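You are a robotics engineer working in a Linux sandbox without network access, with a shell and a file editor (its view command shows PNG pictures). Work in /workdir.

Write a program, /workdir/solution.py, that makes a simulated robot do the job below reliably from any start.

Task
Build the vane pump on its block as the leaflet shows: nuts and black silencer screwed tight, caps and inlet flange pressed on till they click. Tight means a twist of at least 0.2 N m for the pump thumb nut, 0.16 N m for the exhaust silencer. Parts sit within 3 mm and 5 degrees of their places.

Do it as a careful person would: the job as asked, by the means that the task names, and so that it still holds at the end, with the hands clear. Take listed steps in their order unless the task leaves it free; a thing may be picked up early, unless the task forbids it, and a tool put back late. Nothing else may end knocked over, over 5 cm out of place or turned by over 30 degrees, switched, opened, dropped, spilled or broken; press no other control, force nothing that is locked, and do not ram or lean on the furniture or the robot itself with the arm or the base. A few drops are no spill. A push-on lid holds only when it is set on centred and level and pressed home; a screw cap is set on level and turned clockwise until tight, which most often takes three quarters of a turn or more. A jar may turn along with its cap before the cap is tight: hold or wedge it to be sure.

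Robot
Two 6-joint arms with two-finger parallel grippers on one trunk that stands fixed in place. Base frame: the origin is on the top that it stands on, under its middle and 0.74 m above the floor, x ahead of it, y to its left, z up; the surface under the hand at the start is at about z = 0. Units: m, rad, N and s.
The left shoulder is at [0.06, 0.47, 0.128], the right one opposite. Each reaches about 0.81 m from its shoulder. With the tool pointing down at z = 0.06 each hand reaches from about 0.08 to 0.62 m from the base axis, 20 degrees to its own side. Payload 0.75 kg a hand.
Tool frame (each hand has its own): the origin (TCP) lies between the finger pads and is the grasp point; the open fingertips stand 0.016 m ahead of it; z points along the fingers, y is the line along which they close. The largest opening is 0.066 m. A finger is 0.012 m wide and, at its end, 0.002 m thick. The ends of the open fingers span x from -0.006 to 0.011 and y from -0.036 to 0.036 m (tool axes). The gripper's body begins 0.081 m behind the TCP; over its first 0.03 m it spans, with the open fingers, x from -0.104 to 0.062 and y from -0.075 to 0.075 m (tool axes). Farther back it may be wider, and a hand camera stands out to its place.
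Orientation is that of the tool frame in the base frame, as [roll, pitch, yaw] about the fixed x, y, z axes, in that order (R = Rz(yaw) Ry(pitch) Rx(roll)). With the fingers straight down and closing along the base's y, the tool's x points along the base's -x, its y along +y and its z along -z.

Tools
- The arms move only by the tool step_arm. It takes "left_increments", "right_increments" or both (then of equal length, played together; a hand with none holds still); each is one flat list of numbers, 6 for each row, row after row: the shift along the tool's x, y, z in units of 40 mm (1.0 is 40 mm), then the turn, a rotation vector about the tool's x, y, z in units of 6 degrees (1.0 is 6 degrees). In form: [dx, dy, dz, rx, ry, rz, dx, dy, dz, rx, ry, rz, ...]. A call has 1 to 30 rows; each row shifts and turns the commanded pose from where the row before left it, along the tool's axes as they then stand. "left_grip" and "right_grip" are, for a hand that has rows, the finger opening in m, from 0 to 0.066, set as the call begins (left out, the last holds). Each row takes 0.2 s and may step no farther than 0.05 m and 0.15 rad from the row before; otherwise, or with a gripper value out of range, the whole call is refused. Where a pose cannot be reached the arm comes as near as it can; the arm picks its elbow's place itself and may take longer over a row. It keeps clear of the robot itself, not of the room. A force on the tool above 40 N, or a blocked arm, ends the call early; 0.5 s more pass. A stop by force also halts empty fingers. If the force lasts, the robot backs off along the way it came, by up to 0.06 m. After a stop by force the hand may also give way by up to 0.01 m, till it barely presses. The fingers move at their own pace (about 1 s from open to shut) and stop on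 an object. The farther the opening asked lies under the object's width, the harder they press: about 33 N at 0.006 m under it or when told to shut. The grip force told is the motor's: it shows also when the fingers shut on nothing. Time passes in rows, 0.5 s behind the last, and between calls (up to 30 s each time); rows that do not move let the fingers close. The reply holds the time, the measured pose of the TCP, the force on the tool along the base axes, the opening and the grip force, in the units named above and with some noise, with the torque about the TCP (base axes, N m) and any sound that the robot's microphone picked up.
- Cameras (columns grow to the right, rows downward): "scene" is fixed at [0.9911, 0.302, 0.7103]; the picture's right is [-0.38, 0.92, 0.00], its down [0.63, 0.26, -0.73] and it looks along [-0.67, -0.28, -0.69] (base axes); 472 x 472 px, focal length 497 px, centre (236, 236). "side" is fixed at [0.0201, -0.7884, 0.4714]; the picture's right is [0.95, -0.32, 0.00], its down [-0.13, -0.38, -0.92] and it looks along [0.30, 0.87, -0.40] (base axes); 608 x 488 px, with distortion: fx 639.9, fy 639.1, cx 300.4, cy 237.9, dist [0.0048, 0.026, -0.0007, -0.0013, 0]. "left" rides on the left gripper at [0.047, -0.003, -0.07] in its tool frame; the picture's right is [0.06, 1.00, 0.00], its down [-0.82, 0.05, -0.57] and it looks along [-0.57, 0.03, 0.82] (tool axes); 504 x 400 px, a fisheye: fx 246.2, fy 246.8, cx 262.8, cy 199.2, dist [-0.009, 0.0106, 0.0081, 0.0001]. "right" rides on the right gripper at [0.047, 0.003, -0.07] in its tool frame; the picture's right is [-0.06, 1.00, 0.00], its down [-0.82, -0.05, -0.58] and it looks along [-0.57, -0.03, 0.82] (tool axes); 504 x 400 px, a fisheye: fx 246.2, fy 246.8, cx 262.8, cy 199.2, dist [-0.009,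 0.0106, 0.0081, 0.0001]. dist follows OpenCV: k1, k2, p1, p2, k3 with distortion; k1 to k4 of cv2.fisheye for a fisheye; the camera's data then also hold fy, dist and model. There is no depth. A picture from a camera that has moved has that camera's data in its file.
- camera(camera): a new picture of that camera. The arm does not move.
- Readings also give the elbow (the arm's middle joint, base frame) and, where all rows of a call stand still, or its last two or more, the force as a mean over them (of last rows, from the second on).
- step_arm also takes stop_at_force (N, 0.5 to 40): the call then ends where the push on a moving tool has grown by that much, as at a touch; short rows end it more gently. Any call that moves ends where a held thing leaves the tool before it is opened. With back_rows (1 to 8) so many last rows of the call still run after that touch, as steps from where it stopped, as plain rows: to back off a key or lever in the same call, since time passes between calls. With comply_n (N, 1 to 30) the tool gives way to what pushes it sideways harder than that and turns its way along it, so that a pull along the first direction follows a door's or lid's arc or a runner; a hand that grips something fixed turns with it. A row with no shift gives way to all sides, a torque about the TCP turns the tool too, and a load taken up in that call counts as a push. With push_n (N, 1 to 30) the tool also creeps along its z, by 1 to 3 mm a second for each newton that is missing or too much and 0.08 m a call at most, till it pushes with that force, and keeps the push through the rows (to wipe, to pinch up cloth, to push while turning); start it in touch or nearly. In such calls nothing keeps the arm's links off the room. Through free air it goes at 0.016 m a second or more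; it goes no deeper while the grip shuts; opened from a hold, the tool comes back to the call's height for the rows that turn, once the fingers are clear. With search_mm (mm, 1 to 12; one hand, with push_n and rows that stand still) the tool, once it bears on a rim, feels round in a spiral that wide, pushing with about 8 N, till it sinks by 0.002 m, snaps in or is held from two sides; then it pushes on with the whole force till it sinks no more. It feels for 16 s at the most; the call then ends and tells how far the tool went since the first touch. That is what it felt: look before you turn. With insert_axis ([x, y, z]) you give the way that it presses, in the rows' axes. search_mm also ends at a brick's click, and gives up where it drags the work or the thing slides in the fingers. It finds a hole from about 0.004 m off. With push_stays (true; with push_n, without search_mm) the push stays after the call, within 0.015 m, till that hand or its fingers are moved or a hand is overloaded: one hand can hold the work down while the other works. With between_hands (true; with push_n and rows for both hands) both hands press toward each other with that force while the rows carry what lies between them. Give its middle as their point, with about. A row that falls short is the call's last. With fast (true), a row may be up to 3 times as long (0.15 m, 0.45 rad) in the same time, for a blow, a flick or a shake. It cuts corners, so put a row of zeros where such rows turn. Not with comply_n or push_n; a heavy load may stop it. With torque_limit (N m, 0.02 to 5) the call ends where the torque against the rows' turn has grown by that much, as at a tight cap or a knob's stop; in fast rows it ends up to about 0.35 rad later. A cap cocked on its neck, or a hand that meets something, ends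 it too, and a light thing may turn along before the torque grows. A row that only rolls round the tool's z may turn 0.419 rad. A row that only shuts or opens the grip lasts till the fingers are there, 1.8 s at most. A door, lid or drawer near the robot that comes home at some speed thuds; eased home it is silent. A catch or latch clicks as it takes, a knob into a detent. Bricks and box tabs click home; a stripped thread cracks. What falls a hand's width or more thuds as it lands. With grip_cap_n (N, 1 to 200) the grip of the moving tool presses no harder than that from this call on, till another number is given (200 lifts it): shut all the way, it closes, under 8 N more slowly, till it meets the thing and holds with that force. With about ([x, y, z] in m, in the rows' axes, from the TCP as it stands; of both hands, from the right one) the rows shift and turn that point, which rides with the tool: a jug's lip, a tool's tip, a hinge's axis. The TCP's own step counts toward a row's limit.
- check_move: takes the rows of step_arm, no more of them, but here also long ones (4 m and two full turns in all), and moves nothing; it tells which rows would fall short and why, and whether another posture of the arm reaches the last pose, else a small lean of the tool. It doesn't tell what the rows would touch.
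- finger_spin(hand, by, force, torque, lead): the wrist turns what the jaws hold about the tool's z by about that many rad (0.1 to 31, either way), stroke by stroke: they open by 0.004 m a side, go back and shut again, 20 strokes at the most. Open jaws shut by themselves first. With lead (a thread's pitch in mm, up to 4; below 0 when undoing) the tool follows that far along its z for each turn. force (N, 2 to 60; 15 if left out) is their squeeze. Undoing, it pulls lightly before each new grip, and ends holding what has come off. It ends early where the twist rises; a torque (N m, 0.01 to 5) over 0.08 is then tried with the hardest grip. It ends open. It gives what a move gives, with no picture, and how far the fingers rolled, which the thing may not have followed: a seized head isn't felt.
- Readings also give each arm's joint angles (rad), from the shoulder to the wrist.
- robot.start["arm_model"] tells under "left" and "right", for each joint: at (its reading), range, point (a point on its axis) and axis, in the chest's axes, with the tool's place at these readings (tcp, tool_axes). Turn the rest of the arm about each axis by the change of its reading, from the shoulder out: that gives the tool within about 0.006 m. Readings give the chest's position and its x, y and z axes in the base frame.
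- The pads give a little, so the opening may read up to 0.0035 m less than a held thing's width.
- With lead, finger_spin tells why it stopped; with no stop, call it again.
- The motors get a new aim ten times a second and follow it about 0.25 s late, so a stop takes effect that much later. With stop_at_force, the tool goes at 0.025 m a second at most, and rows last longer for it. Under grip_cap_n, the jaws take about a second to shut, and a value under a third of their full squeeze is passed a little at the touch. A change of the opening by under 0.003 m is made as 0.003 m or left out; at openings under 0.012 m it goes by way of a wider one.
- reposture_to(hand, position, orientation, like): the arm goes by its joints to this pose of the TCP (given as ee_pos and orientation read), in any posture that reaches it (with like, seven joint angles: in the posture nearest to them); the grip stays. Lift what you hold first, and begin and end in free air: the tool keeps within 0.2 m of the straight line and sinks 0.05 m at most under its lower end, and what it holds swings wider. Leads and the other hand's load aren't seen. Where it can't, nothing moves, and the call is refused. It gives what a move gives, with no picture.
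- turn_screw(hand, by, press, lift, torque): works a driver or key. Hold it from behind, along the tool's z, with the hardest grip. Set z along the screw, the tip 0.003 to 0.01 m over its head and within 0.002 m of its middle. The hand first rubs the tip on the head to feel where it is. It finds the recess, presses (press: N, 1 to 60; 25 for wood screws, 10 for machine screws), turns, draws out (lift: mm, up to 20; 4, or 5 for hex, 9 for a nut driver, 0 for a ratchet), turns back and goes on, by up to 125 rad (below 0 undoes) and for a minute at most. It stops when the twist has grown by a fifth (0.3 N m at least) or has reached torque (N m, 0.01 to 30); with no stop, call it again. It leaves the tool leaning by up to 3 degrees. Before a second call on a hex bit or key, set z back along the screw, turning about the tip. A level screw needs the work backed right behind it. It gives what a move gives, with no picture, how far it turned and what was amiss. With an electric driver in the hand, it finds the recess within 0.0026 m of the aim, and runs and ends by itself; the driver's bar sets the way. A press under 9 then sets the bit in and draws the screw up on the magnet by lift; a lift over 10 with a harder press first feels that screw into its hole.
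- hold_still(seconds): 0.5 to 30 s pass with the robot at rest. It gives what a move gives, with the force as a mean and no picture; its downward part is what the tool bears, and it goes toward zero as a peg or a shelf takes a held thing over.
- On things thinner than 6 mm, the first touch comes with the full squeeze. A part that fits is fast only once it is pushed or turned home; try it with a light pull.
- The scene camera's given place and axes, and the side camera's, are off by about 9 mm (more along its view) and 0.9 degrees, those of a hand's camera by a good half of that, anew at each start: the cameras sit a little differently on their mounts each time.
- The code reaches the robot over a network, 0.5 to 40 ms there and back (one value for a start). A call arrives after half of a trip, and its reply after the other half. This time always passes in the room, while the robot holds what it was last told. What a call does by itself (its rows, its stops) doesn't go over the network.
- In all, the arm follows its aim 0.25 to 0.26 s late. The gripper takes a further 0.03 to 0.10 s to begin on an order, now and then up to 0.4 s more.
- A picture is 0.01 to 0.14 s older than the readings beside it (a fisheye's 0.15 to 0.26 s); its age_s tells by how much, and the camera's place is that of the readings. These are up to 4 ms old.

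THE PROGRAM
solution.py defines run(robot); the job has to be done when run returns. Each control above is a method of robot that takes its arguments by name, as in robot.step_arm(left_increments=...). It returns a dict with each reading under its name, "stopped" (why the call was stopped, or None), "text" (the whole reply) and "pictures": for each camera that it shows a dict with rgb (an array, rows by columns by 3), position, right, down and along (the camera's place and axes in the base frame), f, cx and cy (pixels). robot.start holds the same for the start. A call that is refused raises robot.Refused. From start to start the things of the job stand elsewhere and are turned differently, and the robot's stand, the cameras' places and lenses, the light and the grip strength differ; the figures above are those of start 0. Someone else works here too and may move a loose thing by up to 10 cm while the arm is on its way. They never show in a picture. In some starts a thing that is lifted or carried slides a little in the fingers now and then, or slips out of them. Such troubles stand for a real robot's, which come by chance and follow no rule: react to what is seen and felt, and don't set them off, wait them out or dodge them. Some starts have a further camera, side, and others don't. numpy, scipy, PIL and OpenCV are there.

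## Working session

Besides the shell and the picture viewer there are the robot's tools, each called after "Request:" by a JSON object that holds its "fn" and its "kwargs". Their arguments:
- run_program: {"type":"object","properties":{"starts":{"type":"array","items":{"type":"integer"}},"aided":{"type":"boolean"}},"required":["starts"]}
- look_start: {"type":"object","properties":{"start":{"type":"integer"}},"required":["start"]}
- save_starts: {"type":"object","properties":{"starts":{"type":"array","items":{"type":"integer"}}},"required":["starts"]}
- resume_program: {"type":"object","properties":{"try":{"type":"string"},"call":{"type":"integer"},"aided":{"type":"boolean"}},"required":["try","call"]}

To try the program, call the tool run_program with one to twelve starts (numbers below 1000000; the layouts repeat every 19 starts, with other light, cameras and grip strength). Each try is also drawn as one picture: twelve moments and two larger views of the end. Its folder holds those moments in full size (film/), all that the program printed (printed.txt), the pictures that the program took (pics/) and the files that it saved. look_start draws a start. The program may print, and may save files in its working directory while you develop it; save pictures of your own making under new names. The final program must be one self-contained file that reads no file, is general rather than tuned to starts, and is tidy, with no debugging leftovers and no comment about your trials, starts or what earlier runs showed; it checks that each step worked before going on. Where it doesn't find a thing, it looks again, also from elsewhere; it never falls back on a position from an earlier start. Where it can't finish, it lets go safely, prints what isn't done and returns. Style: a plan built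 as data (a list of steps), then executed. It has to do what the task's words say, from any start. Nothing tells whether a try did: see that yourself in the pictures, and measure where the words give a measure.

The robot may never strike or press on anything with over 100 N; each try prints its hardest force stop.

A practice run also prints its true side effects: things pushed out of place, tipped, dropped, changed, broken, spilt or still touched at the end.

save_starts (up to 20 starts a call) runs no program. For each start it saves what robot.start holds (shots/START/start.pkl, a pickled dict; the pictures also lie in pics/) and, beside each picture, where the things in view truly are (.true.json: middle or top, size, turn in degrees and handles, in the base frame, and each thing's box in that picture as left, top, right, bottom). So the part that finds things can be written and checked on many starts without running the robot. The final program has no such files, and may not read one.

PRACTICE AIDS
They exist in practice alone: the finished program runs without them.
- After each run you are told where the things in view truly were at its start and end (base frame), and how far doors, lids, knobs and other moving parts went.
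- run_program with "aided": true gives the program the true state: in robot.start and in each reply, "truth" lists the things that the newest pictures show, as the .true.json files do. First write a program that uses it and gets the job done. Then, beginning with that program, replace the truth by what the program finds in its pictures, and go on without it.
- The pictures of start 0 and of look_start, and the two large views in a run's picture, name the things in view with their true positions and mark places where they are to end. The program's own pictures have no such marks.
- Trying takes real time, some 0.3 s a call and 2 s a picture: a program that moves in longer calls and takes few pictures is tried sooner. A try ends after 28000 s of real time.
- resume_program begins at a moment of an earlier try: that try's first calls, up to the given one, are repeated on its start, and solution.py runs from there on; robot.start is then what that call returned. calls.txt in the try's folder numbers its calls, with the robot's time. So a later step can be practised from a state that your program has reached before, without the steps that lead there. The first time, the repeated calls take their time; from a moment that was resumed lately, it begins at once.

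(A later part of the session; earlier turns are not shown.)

```bash
cd /workdir && ls && ls src dev runs && wc -l src/* && cat src/j_fasten.py src/k_plan.py
```

```text
dev
pics
runs
shots
solution.py
src
start0
v
dev:
b1.py
b2.pkl
b2.py
b3.pkl
b3.py
b4.pkl
b4.py
bench_100.pkl
bench_101.pkl
bench_102.pkl
bench_103.pkl
bench_104.pkl
bench_105.pkl
bench_106.pkl
bench_107.pkl
bench_108.pkl
bench_109.pkl
bench_110.pkl
bench_111.pkl
bench_112.pkl
bench_113.pkl
bench_114.pkl
bench_115.pkl
bench_116.pkl
bench_117.pkl
bench_118.pkl
blk.py
build.py
cam0.py
cm.py
dbg.py
f0.py
f1.py
f2.py
k1.py
k2.py
k3.py
kin.py
lay.py
lib0.py
mont.py
off.py
p1.py
p2.py
p3.py
p4.py
par.sh
plot.py
r1.py
r2.py
show.py
small.pkl
so.py
sv.py
sv0.py
sv1.py
sv10.py
sv11.py
sv2.py
sv3.py
sv4.py
sv5.py
sv6.py
sv7.py
sv8.py
sv9.py
sv_100.pkl
sv_101.pkl
sv_102.pkl
sv_103.pkl
sv_104.pkl
sv_105.pkl
sv_106.pkl
sv_107.pkl
sv_108.pkl
sv_109.pkl
sv_110.pkl
sv_111.pkl
sv_112.pkl
sv_113.pkl
sv_114.pkl
sv_115.pkl
sv_116.pkl
sv_117.pkl
sv_118.pkl
t1.py
t2.py
t3.py
t4.py
tools.py
tr.sh
x0.py
x1.py
x2.py
x3.py
x4.py
x5.py
x6.py
x7.py
y0.py
y1.py
y2.py

runs:
002_start6
003_start0
004_start0
005_start5
006_start5
007_start4
007_start5
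008_start0
009_start0
010_start0
011_start0
012_start0
013_start0
014_start0
015_start0
016_start0
017_start0
018_start100
018_start101
018_start102
018_start103
018_start104
018_start105
018_start106
018_start107
018_start108
018_start109
019_start110
019_start111
019_start112
019_start113
019_start114
019_start115
019_start116
019_start117
019_start118
020_start0
020_start11
021_start11
022_start0
023_start0
023_start11
024_start0
024_start11
025_start11
026_start0
027_start0
028_start0
029_start0
030_start0
031_start0

src:
a_geom.py
b_vision.py
c_parts.py
d_arm.py
e_find.py
f_bench.py
g_route.py
h_work.py
i_fit.py
j_fasten.py
k_plan.py
  103 src/a_geom.py
  324 src/b_vision.py
  140 src/c_parts.py
  287 src/d_arm.py
   66 src/e_find.py
  124 src/f_bench.py
  180 src/g_route.py
  190 src/h_work.py
  229 src/i_fit.py
  105 src/j_fasten.py
   33 src/k_plan.py
 1781 total


def swung(T, axis, angle):
    """A pose turned about the upright through a point."""
    return shift(*axis[:2]) @ turn_z(angle) @ shift(*-axis[:2]) @ T


class Builder(Fitter):
    """Screws and presses parts on, and carries out the steps of the plan."""

    def arc(self, arm, kind, tool, axis, but=None):
        """The yaws, counter-clockwise end first, through which the hand can turn about the axis."""
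        def possible(angle):
            T = swung(tool, axis, angle)
            return (strain(arm, T) < 2 and arm.joints(T)[2] > min(arm.joints(tool)[2] - 0.1, 0.8)
                    and self.router.room(arm, T, kind.width + 0.011, but) > 0.003)

        left, right = (list(takewhile(possible, sign * np.arange(1, 17) * 7.5 * DEG)) for sign in (1, -1))
        return np.array(left[::-1] + [0.0] + right)

    def swing(self, arm, tool, axis, arc, **options):
        """Turn the hand through the arc, the faster the less the wrist has to go round."""
        turn = np.clip(0.0045 / (0.0033 + HAND * np.sin(slant(tool))), 0.07, 0.35)
        angles = np.linspace(arc[0], arc[-1], int(abs(arc[0] - arc[-1]) / (0.9 * turn)) + 2)[1:]
        return arm.follow([arm.joints(swung(tool, axis, angle)) for angle in angles], turn=turn, **options)

    def start(self, step):
        """Set the part on its thread and turn it till a light pull shows that it has caught."""
        leg, place = self.fetch(step)
        arm, place = leg.arm, at_height(place, step.entry)
        end = self.bench.block.T @ place
        arc = self.arc(arm, step.kind, end @ inv(arm.held.T), end[:3, 3])
        trace('arc',arc[[0,-1]]/DEG) #DEV
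        for _ in range(4):
            end = self.insert(arm, swung(place, place[:3, 3], arc[0]), step.entry) @ place
            tool = end @ inv(arm.held.T)
            self.swing(arm, raised(tool, -0.005), end[:3, 3], arc, relax=False)
            low = arm.tool()[2, 3]
            arm.follow(arm.line(raised(arm.tool(), 0.01), 0.003), relax=False)
            arm.check_grip()
            trace('pulled',(arm.tool()[2,3]-low)*1000,arm.force,twist(inv(place)@inv(self.sight(arm))@arm.part())*SC) #DEV
            if arm.tool()[2, 3] - low < 0.005:
                self.let_go(arm, leg.give.gap)
                return self.bench.build_in(Thing(step.kind, self.bench.block.T @ place))
        raise Trouble(f"the {step.kind.name} doesn't catch on its thread")

    def tighten(self, step):
        """Turn the part, stroke by stroke, till it is down and resists with the step's torque."""
        kind, seat = step.kind, self.bench.block.T @ self.place(step)
        part = min(self.bench.built, key=lambda thing: norm(thing.T[:3, 3] - seat[:3, 3]))
        options = self.router.options(kind, seat, part, step.steepest)
        (arm, _), grasp = min(options.items(), key=lambda item: item[1].cost)
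        arc, gap = self.arc(arm, kind, grasp.tool, seat[:3, 3], part), kind.width + 0.011
        trace('arc',arm.side,slant(grasp.tool)/DEG,arc[[0,-1]]/DEG) #DEV
        hold = inv(seat) @ grasp.tool
        rise = part.T[2, 3] - seat[2, 3]
        self.travel(arm, in_reach(arm, raised(swung(grasp.tool, seat[:3, 3], arc[0]), rise + 0.03)), gap)
        firm = 0
        for stroke in range(60):
            if stroke % 4 == 0:
                view, block = self.block_view(arm)
                fit = self.locate(view, part, 0.0003, 0.002)
                end = block @ self.place(step)
                axis = end[:3, 3]
            if stroke == 0:
                self.move(arm, swung(raised(end @ hold, rise), axis, arc[0]), 0.006)
            arm.grip(0)
            trace('shut',arm.gap,arm.squeeze,(arm.tool()@inv(hold))[:3,3]*1000-axis*1000) #DEV
            turned = self.swing(arm, raised(end @ hold, rise - 0.003), axis, arc, relax=False)
            t1=-arm.torque@arm.tool()[:3,2]; lag=(arm.aim-arm.q)*1000 #DEV
            arm.send([arm.aim] * 3)
            resisting = -arm.torque @ arm.tool()[:3, 2]
            trace('turned',turned,'lag',lag,'tz',round(t1,3),round(resisting,3),'F',arm.force,'gap',arm.gap,'rise',round(rise*1000,1)) #DEV
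            firm += resisting > step.torque + 0.05
            rise = max(rise - step.pitch * (arc[0] - arc[-1]) / (2 * np.pi), 0)
            part.T = raised(seat, rise)
            arm.relax()
            arm.grip(gap)
            if firm > 2:
                break
            if arm.lost:
                arm.restart()
            self.swing(arm, raised(end @ hold, rise), axis, arc[::-1])
        self.withdraw(arm)
        self.locate(self.block_view(arm)[0], part, 0.0003, 0.002)

    def recover(self, step):
        """After trouble: have both hands empty and in free air, and know where the part is."""
        for arm in self.arms:
            if arm.held and not arm.grips():
                kind, near, arm.held = arm.held.kind, arm.part()[:3, 3], None
                arm.grip(openings(kind)[1])
                self.rise(arm)
                self.seek(kind, near)
            self.rise(arm)

    def carry_out(self, step, attempts=5):
        for left in reversed(range(attempts)):
            try:
                return step.action(self, step)
            except Trouble as trouble:
                trace('TROUBLE',trouble) #DEV
                self.recover(step)
                if not left:
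                    raise


# ---------------------------------------------------------------- the plan (mm, degrees)

class Step:
    """Build a part in by an action. Its foot ends at `place` in the frame of the `host`; it first meets
    something with its foot at the height `entry`, is let go `drop` above its place, and is held at a
    slant of `steepest` at most."""

    def __init__(self, action, kind, place, entry=0, host=None, drop=0, steepest=40, torque=None, pitch=0):
        self.action, self.kind, self.host, self.steepest, self.torque = action, kind, host, steepest, torque
        self.place, self.entry, self.drop = shift(*np.multiply(place, MM)), entry * MM, drop * MM
        self.pitch = pitch * MM


PLAN = [
    Step(Builder.stack, TALL_ROTOR, (PAD_X, SHAFT_Y, 34), SHAFT_TOP),
    Step(Builder.stack, TALL_STATOR, (PAD_X, 0, 34), SHAFT_TOP),
    Step(Builder.stack, BROWN_VANE, (14.6, 0, 0), 64, TALL_ROTOR, drop=13, steepest=20),
    Step(Builder.stack, BROWN_VANE, (-14.6, 0, 0), 64, TALL_ROTOR, drop=13, steepest=20),
    Step(Builder.stack, DIVIDING_PLATE, (PAD_X, 0, 64), SHAFT_TOP),
    Step(Builder.stack, SHORT_ROTOR, (PAD_X, SHAFT_Y, 74), SHAFT_TOP),
    Step(Builder.stack, SHORT_STATOR, (PAD_X, 0, 74), SHAFT_TOP),
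    Step(Builder.stack, BLACK_VANE, (14.6, 0, 0), 94, SHORT_ROTOR, drop=12, steepest=20),
    Step(Builder.stack, BLACK_VANE, (-14.6, 0, 0), 94, SHORT_ROTOR, drop=12, steepest=20),
    Step(Builder.stack, END_PLATE, (PAD_X, 0, 94), SHAFT_TOP),
    Step(Builder.start, NUT, (PAD_X, -STUD_Y, 106), STUD_TOP, steepest=10),
    Step(Builder.tighten, NUT, (PAD_X, -STUD_Y, 106), steepest=10, torque=0.2, pitch=1.2),
    Step(Builder.start, NUT, (PAD_X, STUD_Y, 106), STUD_TOP, steepest=10),
    Step(Builder.tighten, NUT, (PAD_X, STUD_Y, 106), steepest=10, torque=0.2, pitch=1.2),
    Step(Builder.start, SILENCER, (PORT_X, -PORT_Y, PORT_FOOT), 38.6, steepest=10),
    Step(Builder.tighten, SILENCER, (PORT_X, -PORT_Y, PORT_FOOT), steepest=10, torque=0.16, pitch=1.2),
]
```

```bash
cd /workdir && cat src/d_arm.py
```

```text
# ---------------------------------------------------------------- the arms

SHOULDER = np.array([0.06, 0.47, 0.128])
UPPER_ARM, ELBOW_OFFSET, FOREARM, HAND = 0.3, 0.05955, 0.3, 0.1998
LOWEST = np.array([-2.2, -1.7, 0.45, -2.0, 0.25, -3.0])
HIGHEST = np.array([2.9, 1.15, 2.95, 2.0, 2.15, 3.0])
ROW = np.r_[[0.04] * 3, [6 * DEG] * 3]


class Trouble(Exception):
    """Something went wrong that a new attempt may mend."""


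class Moved(Trouble):
    """A part isn't where it was when the grasp was planned."""


class Chain:
    """The six joints of one arm, as drawn."""

    def __init__(self, side):
        self.sign = -1 if side == "left" else 1
        self.shoulder = SHOULDER * [1, -self.sign, 1]

    def links(self, q):
        """The tool's pose, and a point on each joint's axis with that axis."""
        s = self.sign
        waist = about_z(s * q[0])
        upper = waist @ about_y(q[1])
        fore = upper @ about_y(q[2])
        rolled = fore @ about_z(s * q[3])
        T = np.eye(4)
        T[:3, :3] = rolled @ about_y(q[4]) @ about_z(s * q[5])
        elbow = self.shoulder + upper @ [ELBOW_OFFSET, 0, UPPER_ARM]
        wrist = elbow + fore[:, 2] * FOREARM
        T[:3, 3] = wrist + T[:3, 2] * HAND
        points = np.array([self.shoulder, self.shoulder, elbow, wrist, wrist, wrist])
        return T, points, np.array([(0, 0, s), waist[:, 1], waist[:, 1], s * fore[:, 2], rolled[:, 1], s * T[:3, 2]])

    def tool(self, q):
        return self.links(q)[0]

    def screws(self, q):
        """The twist of each joint about the base's origin, as columns."""
        _, points, axes = self.links(q)
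        return np.c_[np.cross(points, axes), axes].T

    def joints(self, T):
        """The joint angles for a pose of the tool (stretched out if it lies too far)."""
        wrist = T[:3, 3] - T[:3, 2] * HAND - self.shoulder
        azimuth, radius = np.arctan2(wrist[1], wrist[0]), np.hypot(wrist[0], wrist[1])
        upper, slant = np.hypot(ELBOW_OFFSET, UPPER_ARM), np.arctan2(ELBOW_OFFSET, UPPER_ARM)
        bend = np.arccos(np.clip((wrist @ wrist - upper ** 2 - FOREARM ** 2) / (2 * upper * FOREARM), -1, 1))
        lean = np.arctan2(radius, wrist[2]) - np.arctan2(FOREARM * np.sin(bend), upper + FOREARM * np.cos(bend))
        M = (about_z(azimuth) @ about_y(lean + bend)).T @ T[:3, :3]
        return np.array([self.sign * azimuth, lean - slant, bend + slant, self.sign * np.arctan2(M[1, 2], M[0, 2]),
                         np.arccos(np.clip(M[2, 2], -1, 1)), self.sign * np.arctan2(M[2, 1], -M[2, 0])])

    @staticmethod
    def levers(q):
        """How far the wrist stands out from the shoulder and from the elbow."""
        fore = FOREARM * np.sin(q[1] + q[2])
        return np.array([UPPER_ARM * np.sin(q[1]) + ELBOW_OFFSET * np.cos(q[1]) + fore, fore])


class Arm:
    """One arm. Joint angles are those that the motors read; poses are true ones, by way of
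    `errors`: six joint offsets, two link flexes, the base's twist and the fingers' twist."""
    ERROR_SPREAD = np.r_[[0.015] * 3, [0.05] * 3, [0.015] * 2, [0.002] * 3, [0.004] * 3, [0.0003] * 3, [0.003] * 3]
    PLAY = np.array([0.0007, 0.0008, 0.001, 0.0015, 0.0015, 0.002])
    FLEX = np.array([0.0015, 0.002, 0.002, 0.007, 0.005, 0.012])

    def __init__(self, robot, side):
        self.robot, self.side, self.chain = robot, side, Chain(side)
        self.errors = np.zeros(20)
        self.mount = MOUNTS[side]
        self.read(robot.start)
        self.aim = self.q
        self.drive = np.zeros(6)
        self.sag = np.zeros(6)
        self.lost, self.held = True, None

    def read(self, reply):
        T = np.eye(4)
        T[:3, :3] = Rotation.from_euler("xyz", reply[self.side + "_orientation"]).as_matrix()
        T[:3, 3] = reply[self.side + "_ee_pos"]
        self.q = self.chain.joints(T)
        self.gap, self.squeeze = reply[self.side + "_finger_gap"], reply[self.side + "_finger_force"]
        self.force, self.torque = np.array(reply[self.side + "_ft_force"]), np.array(reply[self.side + "_torque"])
        self.reply = reply
        return reply

    # Between readings and true poses

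    def offsets(self, q):
        return self.errors[:6] + np.r_[0, self.errors[6:8] * self.chain.levers(q), 0, 0, 0]

    def frames(self):
        return pose(self.errors[8:11], self.errors[11:14]), pose(self.errors[14:17], self.errors[17:20])

    def tool(self, q=None):
        q = self.q if q is None else q
        base, tips = self.frames()
        return base @ self.chain.tool(q + self.offsets(q)) @ tips

    def joints(self, T):
        base, tips = self.frames()
        true = self.chain.joints(inv(base) @ T @ inv(tips))
        return true - self.offsets(true - self.offsets(true))

    def reaches(self, T):
        q = self.joints(T)
        return (q > LOWEST).all() and (q < HIGHEST).all()

    def error_rates(self, q):
        """How each of the errors moves the hand, as twists about the base's origin."""
        screws = self.chain.screws(q + self.offsets(q))
        return np.c_[screws, screws[:, 1:3] * self.chain.levers(q), np.eye(6), adjoint(self.tool(q))]

    # Moving against the joints' friction

    def friction(self, q):
        return np.array([3.0, 6 + 32 * self.chain.levers(q)[0], 9.5, 3.5, 4.5, 3.5]) * 0.001

    def command(self, q, drive):
        """The aim that holds the joints at q, each one about to slip the way of its drive (-1 to 1)."""
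        weight = np.array([0, 63 * self.chain.levers(q)[0] - 6, 7, -1, 0.5, 0]) * 0.001
        return q - weight - self.sag + drive * self.friction(q)

    def rows(self, aims, stride, turn):
        rows, q, T = [], self.aim, self.chain.tool(self.aim)
        for aim in aims:
            step = twist(inv(T) @ self.chain.tool(aim))
            count = int(max(norm(step[:3]) / stride, norm(step[3:]) / turn, np.abs(aim - q).max() / turn)) + 1
            for share in np.arange(1, count + 1) / count:
                between = q + (aim - q) * share
                T, before = self.chain.tool(between), T
                rows.append((twist(inv(before) @ T) / ROW, between))
            q = aim
        return rows

    def send(self, aims, grip=None, stride=0.042, turn=0.13, **options):
        """Step through these aims. Tells whether the arm went all the way."""
        rows = self.rows(aims, stride, turn)
        if turn > 0.14:
            options["fast"] = True
        if grip is not None:
            options[self.side + "_grip"] = float(np.clip(grip, 0, FULL_GAP))
        for first in range(0, len(rows), 30):
            batch = rows[first:first + 30]
            options[self.side + "_increments"] = [float(x) for row, _ in batch for x in row]
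            if self.read(self.robot.step_arm(**options))["stopped"]:
                trace('STOP',self.reply['stopped'][:70],self.force,self.q) #DEV
                self.forget()
                return False
            self.aim = batch[-1][1]
        return True

    def allows(self, path):
        """Whether the robot would follow these joint angles without meeting its own body."""
        end = self.tool(path[-1])
        leeway = [self.joints(shift(x, y, -0.008) @ end) for x in (-0.004, 0.004) for y in (-0.004, 0.004)]
        aims = [self.command(q, 0) for q in path[::-len(path) // 24][::-1] + leeway]
        poses = [self.chain.tool(q) for q in (self.aim, *aims)]
        rows = [twist(inv(a) @ b) / ROW for a, b in zip(poses, poses[1:])]
        return "fall short" not in self.robot.check_move(**{self.side + "_increments": np.ravel(rows).tolist()})["text"]

    def follow(self, path, relax=True, **options):
        """Move along these joint angles, taking up the friction before each joint turns back."""
        aims, q, drive = [], self.q, self.drive
        for goal in path:
            turned = np.clip(drive + (goal - q) / 0.002, -1, 1)
            if np.abs(turned - drive).max() > 0.5:
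                aims.append(self.command(q, turned))
            aims.append(self.command(goal, turned))
            went, q, drive = goal - q, goal, turned
        if relax:
            aims += [aims[-1]] * 3 + [self.command(q, 0)]
        start = self.q
        if not self.send(aims, **options):
            return False
        self.drive = np.zeros(6) if relax else drive
        self.sag += 0.3 * relax * np.clip(self.q - q, -0.01, 0.01) * (np.abs(q - start) > 0.01)
        return True

    def line(self, T, step=0.012):
        """Joint angles along the straight way from the tool's pose to T."""
        start = self.tool()
        way = twist(inv(start) @ T)
        count = int(max(norm(way[:3]) / step, norm(way[3:]) / 0.1)) + 1
        return [self.joints(start @ pose(way[:3] * share, way[3:] * share)) for share in np.arange(1, count + 1) / count]

    def grip(self, gap):
        """Set the fingers' opening (0 to squeeze), and wait for them."""
        for _ in range(3):
            self.send([self.aim] * 2, grip=gap)
            if self.gap > gap - 0.003 if gap else self.squeeze > 10:
                break

    def relax(self):
        """Stop pushing on whatever the tool touches."""
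        self.send([self.command(self.q, 0)])
        self.drive = np.zeros(6)

    def forget(self):
        """The robot has set the aim by itself, to about where the arm is."""
        self.aim, self.drive, self.lost = self.q, np.zeros(6), True

    def restart(self):
        """Give the arm a known aim again, in free air."""
        self.aim, self.drive, self.lost = self.command(self.q, 0), np.zeros(6), False
        T = self.chain.tool(self.aim)
        self.read(self.robot.reposture_to(hand=self.side, position=T[:3, 3].tolist(),
                                          orientation=Rotation.from_matrix(T[:3, :3]).as_euler("xyz").tolist()))

    def part(self):
        """The pose of the part in the hand; `held` has it in the tool's frame."""
        return self.tool() @ self.held.T

    def grips(self):
        return (max(self.held.kind.width - 0.006, 0.0012) < self.gap < self.held.kind.width + 0.003
                and "left the tool" not in str(self.reply["stopped"]))

    def check_grip(self):
        if self.held and not self.grips():
            raise Trouble(f"the {self.held.kind.name} isn't between the fingers")

    def picture(self):
        return self.robot.camera(camera=self.side)["pictures"][self.side]

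    def view(self, picture, q=None):
        tool = self.tool(q)
        view = View(picture, tool @ self.mount)
        view.screens = bodies(fingers(round(self.gap / MM)), tool)
        return view

    def find_mount(self, pictures):
        """Where the camera sits on the hand, from the fingers' edges in pictures with this opening."""
        views, shape = [View(p, MOUNTS[self.side]) for p in pictures], finger_edges(self.gap)
        spread = [0.005] * 3 + [0.006] * 3
        starts = [np.eye(4)] + [pose(sign * 0.006 * axis) for axis in np.eye(3) for sign in (1, -1)]
        fit = max((fit_shape(views, shape, np.eye(4), spread, (20, 12, 6, 3, 2), start) for start in starts),
                  key=lambda fit: fit.support)
        self.mount = inv(fit.T) @ MOUNTS[self.side]
        return fit.score


class Calibration:
    """The block's place and the arms' errors, solved from pictures of the block."""

    def __init__(self, arms, block):
        self.arms, self.block = arms, block
        self.covariance = None

    def solve(self, sightings, rounds=4):
        prior = np.r_[Arm.ERROR_SPREAD, Arm.ERROR_SPREAD, 0.1, 0.1, 0.5] ** -2.0
        floor = np.diag(np.r_[[0.2 * MM] * 3, [0.08 * DEG] * 3] ** 2)
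        for _ in range(rounds):
            information = np.diag(prior)
            pull = -prior * np.r_[self.arms[0].errors, self.arms[1].errors, 0, 0, 0]
            to_block = adjoint(inv(self.block))
            for arm, q, view, fit in sightings:
                miss = twist(inv(self.block) @ arm.tool(q) @ arm.mount @ inv(view.T) @ fit.T)
                own = to_block @ arm.error_rates(q)
                weight = np.linalg.inv(2 * fit.covariance + floor + (own[:, :6] * Arm.PLAY ** 2) @ own[:, :6].T)
                weight /= 1 + miss @ weight @ miss / 12
                rates = np.zeros((6, 43))
                rates[:, 20 * self.arms.index(arm):][:, :20] = own
                rates[[0, 1, 5], [40, 41, 42]] = -1
                information += rates.T @ weight @ rates
                pull -= rates.T @ weight @ miss
            self.covariance = np.linalg.inv(information)
            step = self.covariance @ pull
            for index, arm in enumerate(self.arms):
                arm.errors = arm.errors + step[20 * index:][:20]
            self.block = self.block @ shift(*step[40:42]) @ turn_z(step[42])

    def doubt(self, arm, q):
        """The covariance of the block's pose as this arm's camera should see it from these joint angles."""
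        own = adjoint(inv(self.block)) @ arm.error_rates(q)
        rates = np.zeros((6, 43))
        rates[:, 20 * self.arms.index(arm):][:, :20] = own
        rates[[0, 1, 5], [40, 41, 42]] = -1
        return (2 * rates @ self.covariance @ rates.T + (own[:, :6] * Arm.FLEX ** 2) @ own[:, :6].T
                + np.diag(np.r_[[0.5 * MM] * 3, [0.1 * DEG] * 3] ** 2))
```

```bash
cd /workdir && cat src/i_fit.py
```

```text
# ---------------------------------------------------------------- handling the parts

NUDGES = [(0, 0), (0, 0), *[(r * MM * np.cos(a), r * MM * np.sin(a))
                            for r, count in ((1.2, 6), (2.2, 8)) for a in np.arange(count) * 2 * np.pi * 5 / count]]
IN_HAND = [(0.0005, 0.008, 1, (3, 2, 2)), (0.003, 0.008, 4, (14, 8, 4, 2, 2)), (0.003, 0.08, 8, (14, 8, 4, 2, 2))]


def squared(kind, T):
    """A part's pose in the tool's frame, once the closing pads have centred it and lined it up."""
    grip = apply(T, (0, 0, kind.grip))
    across = T[1, :3] * [1, 1, 0] if len(kind.sides) > 2 or not kind.period else np.round(T[1, :3])
    turn = pose(grip * [1, 0, 1], turn_between(T[:3, :3] @ unit(across), (0, 1, 0)))
    return turn @ shift(*-grip) @ T


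def encloses(part, thing, prism):
    """Whether a round part sits over this slim prism of a thing."""
    middle = apply(thing.T, (*prism.outline[:, :2].mean(0), 0))
    return not part.kind.period and np.ptp(prism.outline[:, 1]) < 0.015 and norm((middle - part.T[:3, 3])[:2]) < 0.004


class Handler(Explorer):
    """Picks parts up, keeps an eye on them in the hand and sets them down."""

    def settle(self, arm, T, within, tries=3, about=np.eye(4)):
        """Move to T, and again while the point `about` ends too far off. Tells how far off it is."""
        for _ in range(tries):
            self.move(arm, T)
            miss = (arm.tool() @ about - T @ about)[:3, 3]
            if norm(miss * [1, 1, 0.5]) < within:
                break
        trace('settle',miss*1000) #DEV
        return miss

    def take(self, part, leg):
        """Look at a part twice on the way down to it, grip it and lift it."""
        arm, kind, planned = leg.arm, part.kind, part.T
        G = inv(planned) @ leg.take.tool
        clear = apply(planned, kind.solid.points)[:, 2].max() - apply(leg.take.tool, PAD[:3, 3])[2] + 0.018
        self.travel(arm, in_reach(arm, raised(leg.take.tool, clear + 0.04)), leg.take.gap)
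        for along in (0.004, 0.002):
            view = self.look(arm)
            if not self.refit(view, part, along):
                self.bench.loose.remove(part)
                self.seek(kind, planned[:3, 3], [view])
                raise Moved(f"the {kind.name} has been moved")
            change = twist(inv(planned) @ part.T)
            if norm(change[:3]) > 0.008 or norm(change[3:]) > 8 * DEG:
                raise Moved(f"the {kind.name} has been moved")
            if along > 0.003:
                self.move(arm, in_reach(arm, raised(part.T @ G, clear)))
        self.move(arm, raised(part.T @ G, 0.008), 0.008)
        if self.settle(arm, part.T @ G, 0.001)[2] > 0.005:
            raise Trouble(f"the fingers met something beside the {kind.name}")
        self.bench.loose.remove(part)
        arm.held = Thing(kind, inv(arm.tool()) @ part.T)
        arm.grip(0)
        arm.check_grip()
        self.move(arm, in_reach(arm, raised(arm.tool(), 0.03)), 0.006)
        self.see_held(arm, self.look(arm), first=True)

    def see_held(self, arm, view, first=False):
        """Fit the held part anew; it may have slid between the pads or swung about them."""
        arm.check_grip()
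        tool, kind = arm.tool(), arm.held.kind
        guess = squared(kind, arm.held.T)
        seen = self.bench.screened(view, kind, tool @ guess)
        to_own = adjoint(inv(guess) @ PAD)
        fit = Fit(tool @ guess, support=-np.inf)
        for slide, swing, tries, reaches in IN_HAND[first:]:
            doubt = to_own @ np.diag(np.array([slide, 0.0004, slide, 0.008, swing, 0.012]) ** 2) @ to_own.T
            further = best_fit(seen, kind.shape, tool @ guess, doubt, tries, reaches)
            if further.support > 1.08 * fit.support + 1.0:
                fit = further
        trace('held',round(arm.gap*1000,1),round(fit.support,1),round(fit.score,2),round(fit.share,2),twist(inv(PAD)@inv(tool)@fit.T@inv(arm.held.T)@PAD)*SC,note('held',seen,[(kind.shape,fit.T)])) #DEV
        arm.held.T = inv(tool) @ fit.T if fit.score > 0.35 else guess

    def let_go(self, arm, gap):
        """Stop pushing, open the fingers and lift them clear. Gives the part as it was left."""
        arm.relax()
        part, arm.held = Thing(arm.held.kind, arm.part()), None
        arm.grip(gap)
        self.withdraw(arm)
        return part

    def withdraw(self, arm):
        self.move(arm, raised(arm.tool(), 0.012), 0.004)
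        self.move(arm, in_reach(arm, raised(arm.tool(), 0.035)))

    def set_down(self, arm, T, gap):
        """Stand the held part on the table at T."""
        self.travel(arm, in_reach(arm, raised(T, 0.02) @ inv(arm.held.T)))
        self.see_held(arm, self.look(arm))
        self.move(arm, raised(T, 0.006) @ inv(arm.held.T))
        self.move(arm, raised(T, -0.003) @ inv(arm.held.T), 0.003, relax=False)
        part = self.let_go(arm, gap)
        part.T = shift(*(part.T - T)[:2, 3]) @ T
        self.bench.loose.append(part)

    def plan_leg(self, kind, target, steepest):
        """The part to move next, its leg, and whether that leg ends at the target."""
        for _ in range(20):
            parts = [part for part in self.bench.loose if part.kind is kind] or [self.seek(kind)]
            part = min(parts, key=lambda part: norm(part.T[:3, 3] - target[:3, 3]))
            legs = self.router.route(part, target, steepest)
            part, leg = (part, legs[0]) if legs else self.router.aside(part)
            if leg is None:
                break
            trace('route',part.kind.name,[f"{l.arm.side} {slant(l.take.tool)/DEG:.0f}/{slant(l.give.tool)/DEG:.0f} ({l.take.cost:.1f},{l.give.cost:.1f}) {l.target[:2,3]}" for l in legs or [leg]]) #DEV
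            self.make_way(leg.arm)
            refused = [(leg.arm, grasp.tool, np.inf) for grasp in (leg.take, leg.give)
                       if not leg.arm.allows(self.way(leg.arm, grasp.tool))]
            if not refused:
                return part, leg, leg.target is target
            self.router.barred += refused
        raise Trouble(f"no hand can get at the {kind.name}")

    def bring(self, kind, target, steepest):
        """Get a part into the hand that will take it to the target. Gives the leg and the part's end pose."""
        for _ in range(9):
            part, leg, last = self.plan_leg(kind, target, steepest)
            end = leg.give.tool @ inv(leg.take.tool) @ part.T
            try:
                self.take(part, leg)
            except Moved:
                trace('MOVED') #DEV
                continue
            if last:
                return leg, end
            self.set_down(leg.arm, end, leg.give.gap)
        raise Trouble(f"the {kind.name} couldn't be brought")


class Fitter(Handler):
    """Builds the parts in. Places are reckoned from the block, as the working hand's camera sees it."""

    def see_block(self, arm, view):
        block = self.bench.block
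        seen = self.bench.screened(view, block.kind, block.T, block)
        if arm.held:
            seen.screens = seen.screens + bodies(arm.held.kind.shape, arm.part())
        fit = best_fit(seen, block.kind.shape, block.T, self.calibration.doubt(arm, arm.q), 2, (9, 5, 3, 2, 2))
        trace('block',round(fit.score,2),round(fit.support),twist(inv(block.T@shift(0.03,0,0.1))@fit.T@shift(0.03,0,0.1))*SC,note('block',seen,[(block.kind.shape,fit.T)])) #DEV
        return fit.T if fit.score > 0.3 else block.T

    def sight(self, arm):
        view = self.look(arm)
        self.see_held(arm, view)
        return self.see_block(arm, view)

    def place(self, step):
        """The step's place in the block's frame."""
        host = next((thing for thing in self.bench.built if thing.kind is step.host), self.bench.block)
        return inv(self.bench.block.T) @ host.T @ step.place

    def fetch(self, step):
        """Get the step's part in hand. Gives the leg, and the part's pose at release in the block's frame."""
        leg, end = self.bring(step.kind, self.bench.block.T @ raised(self.place(step), step.drop), step.steepest)
        return leg, inv(self.bench.block.T) @ end

    def lower(self, arm, T):
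        """Lower the held part along the upright to a little below T, or till it is held up."""
        goal = z = arm.part()[2, 3]
        while goal > T[2, 3] - 0.006 and z - goal < 0.006:
            goal = max(goal - 0.009, T[2, 3] - 0.006)
            if not arm.follow(arm.line(at_height(T, goal) @ inv(arm.held.T), 0.003), relax=False):
                break
            z = arm.part()[2, 3]
            trace('lower',round(goal*1000),(arm.part()-at_height(T,goal))[:3,3]*1000,arm.force) #DEV

    def insert(self, arm, place, entry):
        """Lower the held part to its place, lifting it a little and shifting it when it catches."""
        self.travel(arm, in_reach(arm, self.bench.block.T @ at_height(place, entry + 0.016) @ inv(arm.held.T)))
        block, hover = self.sight(arm), entry + 0.005
        self.settle(arm, block @ at_height(place, hover) @ inv(arm.held.T), 0.001, 2, arm.held.T)
        for nudge in NUDGES:
            aim = self.sight(arm) @ shift(*nudge)
            self.settle(arm, aim @ at_height(place, hover) @ inv(arm.held.T), 0.0008, 2, arm.held.T)
            self.lower(arm, aim @ place)
            block = self.sight(arm)
            now = inv(block) @ arm.part()
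            trace('INSERTED',twist(inv(place)@now)*SC) #DEV
            if now[2, 3] - place[2, 3] < 0.0025:
                return block
            hover = now[2, 3] + 0.005
            self.move(arm, block @ at_height(place, hover) @ inv(arm.held.T), 0.003)
        raise Trouble(f"the {arm.held.kind.name} won't go in")

    def block_view(self, arm):
        """A new view, its camera placed by what it shows of the block; and the block as the arm finds it."""
        view = self.look(arm)
        block = self.see_block(arm, view)
        back = self.bench.block.T @ inv(block)
        view.T, view.screens = back @ view.T, [moved(screen, back) for screen in view.screens]
        return view, block

    def locate(self, view, part, along, up, sunk=False):
        """Fit a part on the block anew. Of one that is sunk into others, only the top shows."""
        level = part.T[2, 3] + (part.kind.height + 0.004 if sunk else 0.004)
        view, shape = copy.copy(view), part.kind.top if sunk else part.kind.shape
        for thing in (thing for thing in self.bench.built + [self.bench.block] if thing is not part):
            view.screens = view.screens + bodies([prism for prism in thing.kind.shape if thing.T[2, 3] + prism.z1 > level
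                                                  and not encloses(part, thing, prism)], thing.T)
        to_own = adjoint(shift(z=part.kind.height / 2))
        doubt = np.r_[along, along, up, 8 * along, 8 * along, 0.04 if part.kind.period else 0.001]
        fit = best_fit(view, shape, part.T, to_own @ np.diag(doubt ** 2) @ to_own.T, 4, (8, 4, 2, 2))
        trace('locate',part.kind.name,round(fit.score,2),round(fit.share,2),round(fit.support),twist(inv(self.bench.block.T)@fit.T)*SC,note('sits',view,[(shape,fit.T)])) #DEV
        return fit

    def inspect(self, arm, step):
        """See that the step's part sits in its place, and how the rotor beside it stands now."""
        part = Thing(step.kind, self.bench.block.T @ self.place(step))
        view, _ = self.block_view(arm)
        fit = self.locate(view, part, 0.001, 0.002, step.host is not None)
        part.T = at_height(fit.T, part.T[2, 3])
        for other in self.bench.built:
            if other.kind in (TALL_ROTOR, SHORT_ROTOR) and abs(other.T[2, 3] - part.T[2, 3]) < 0.005:
                fit = self.locate(view, other, 0.0005, 0.0005, True)
                if fit.score > 0.4:
                    other.T = fit.T
        self.bench.build_in(part)

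    def stack(self, step):
        leg, place = self.fetch(step)
        self.insert(leg.arm, place, step.entry)
        self.let_go(leg.arm, leg.give.gap)
        self.inspect(leg.arm, step)
```

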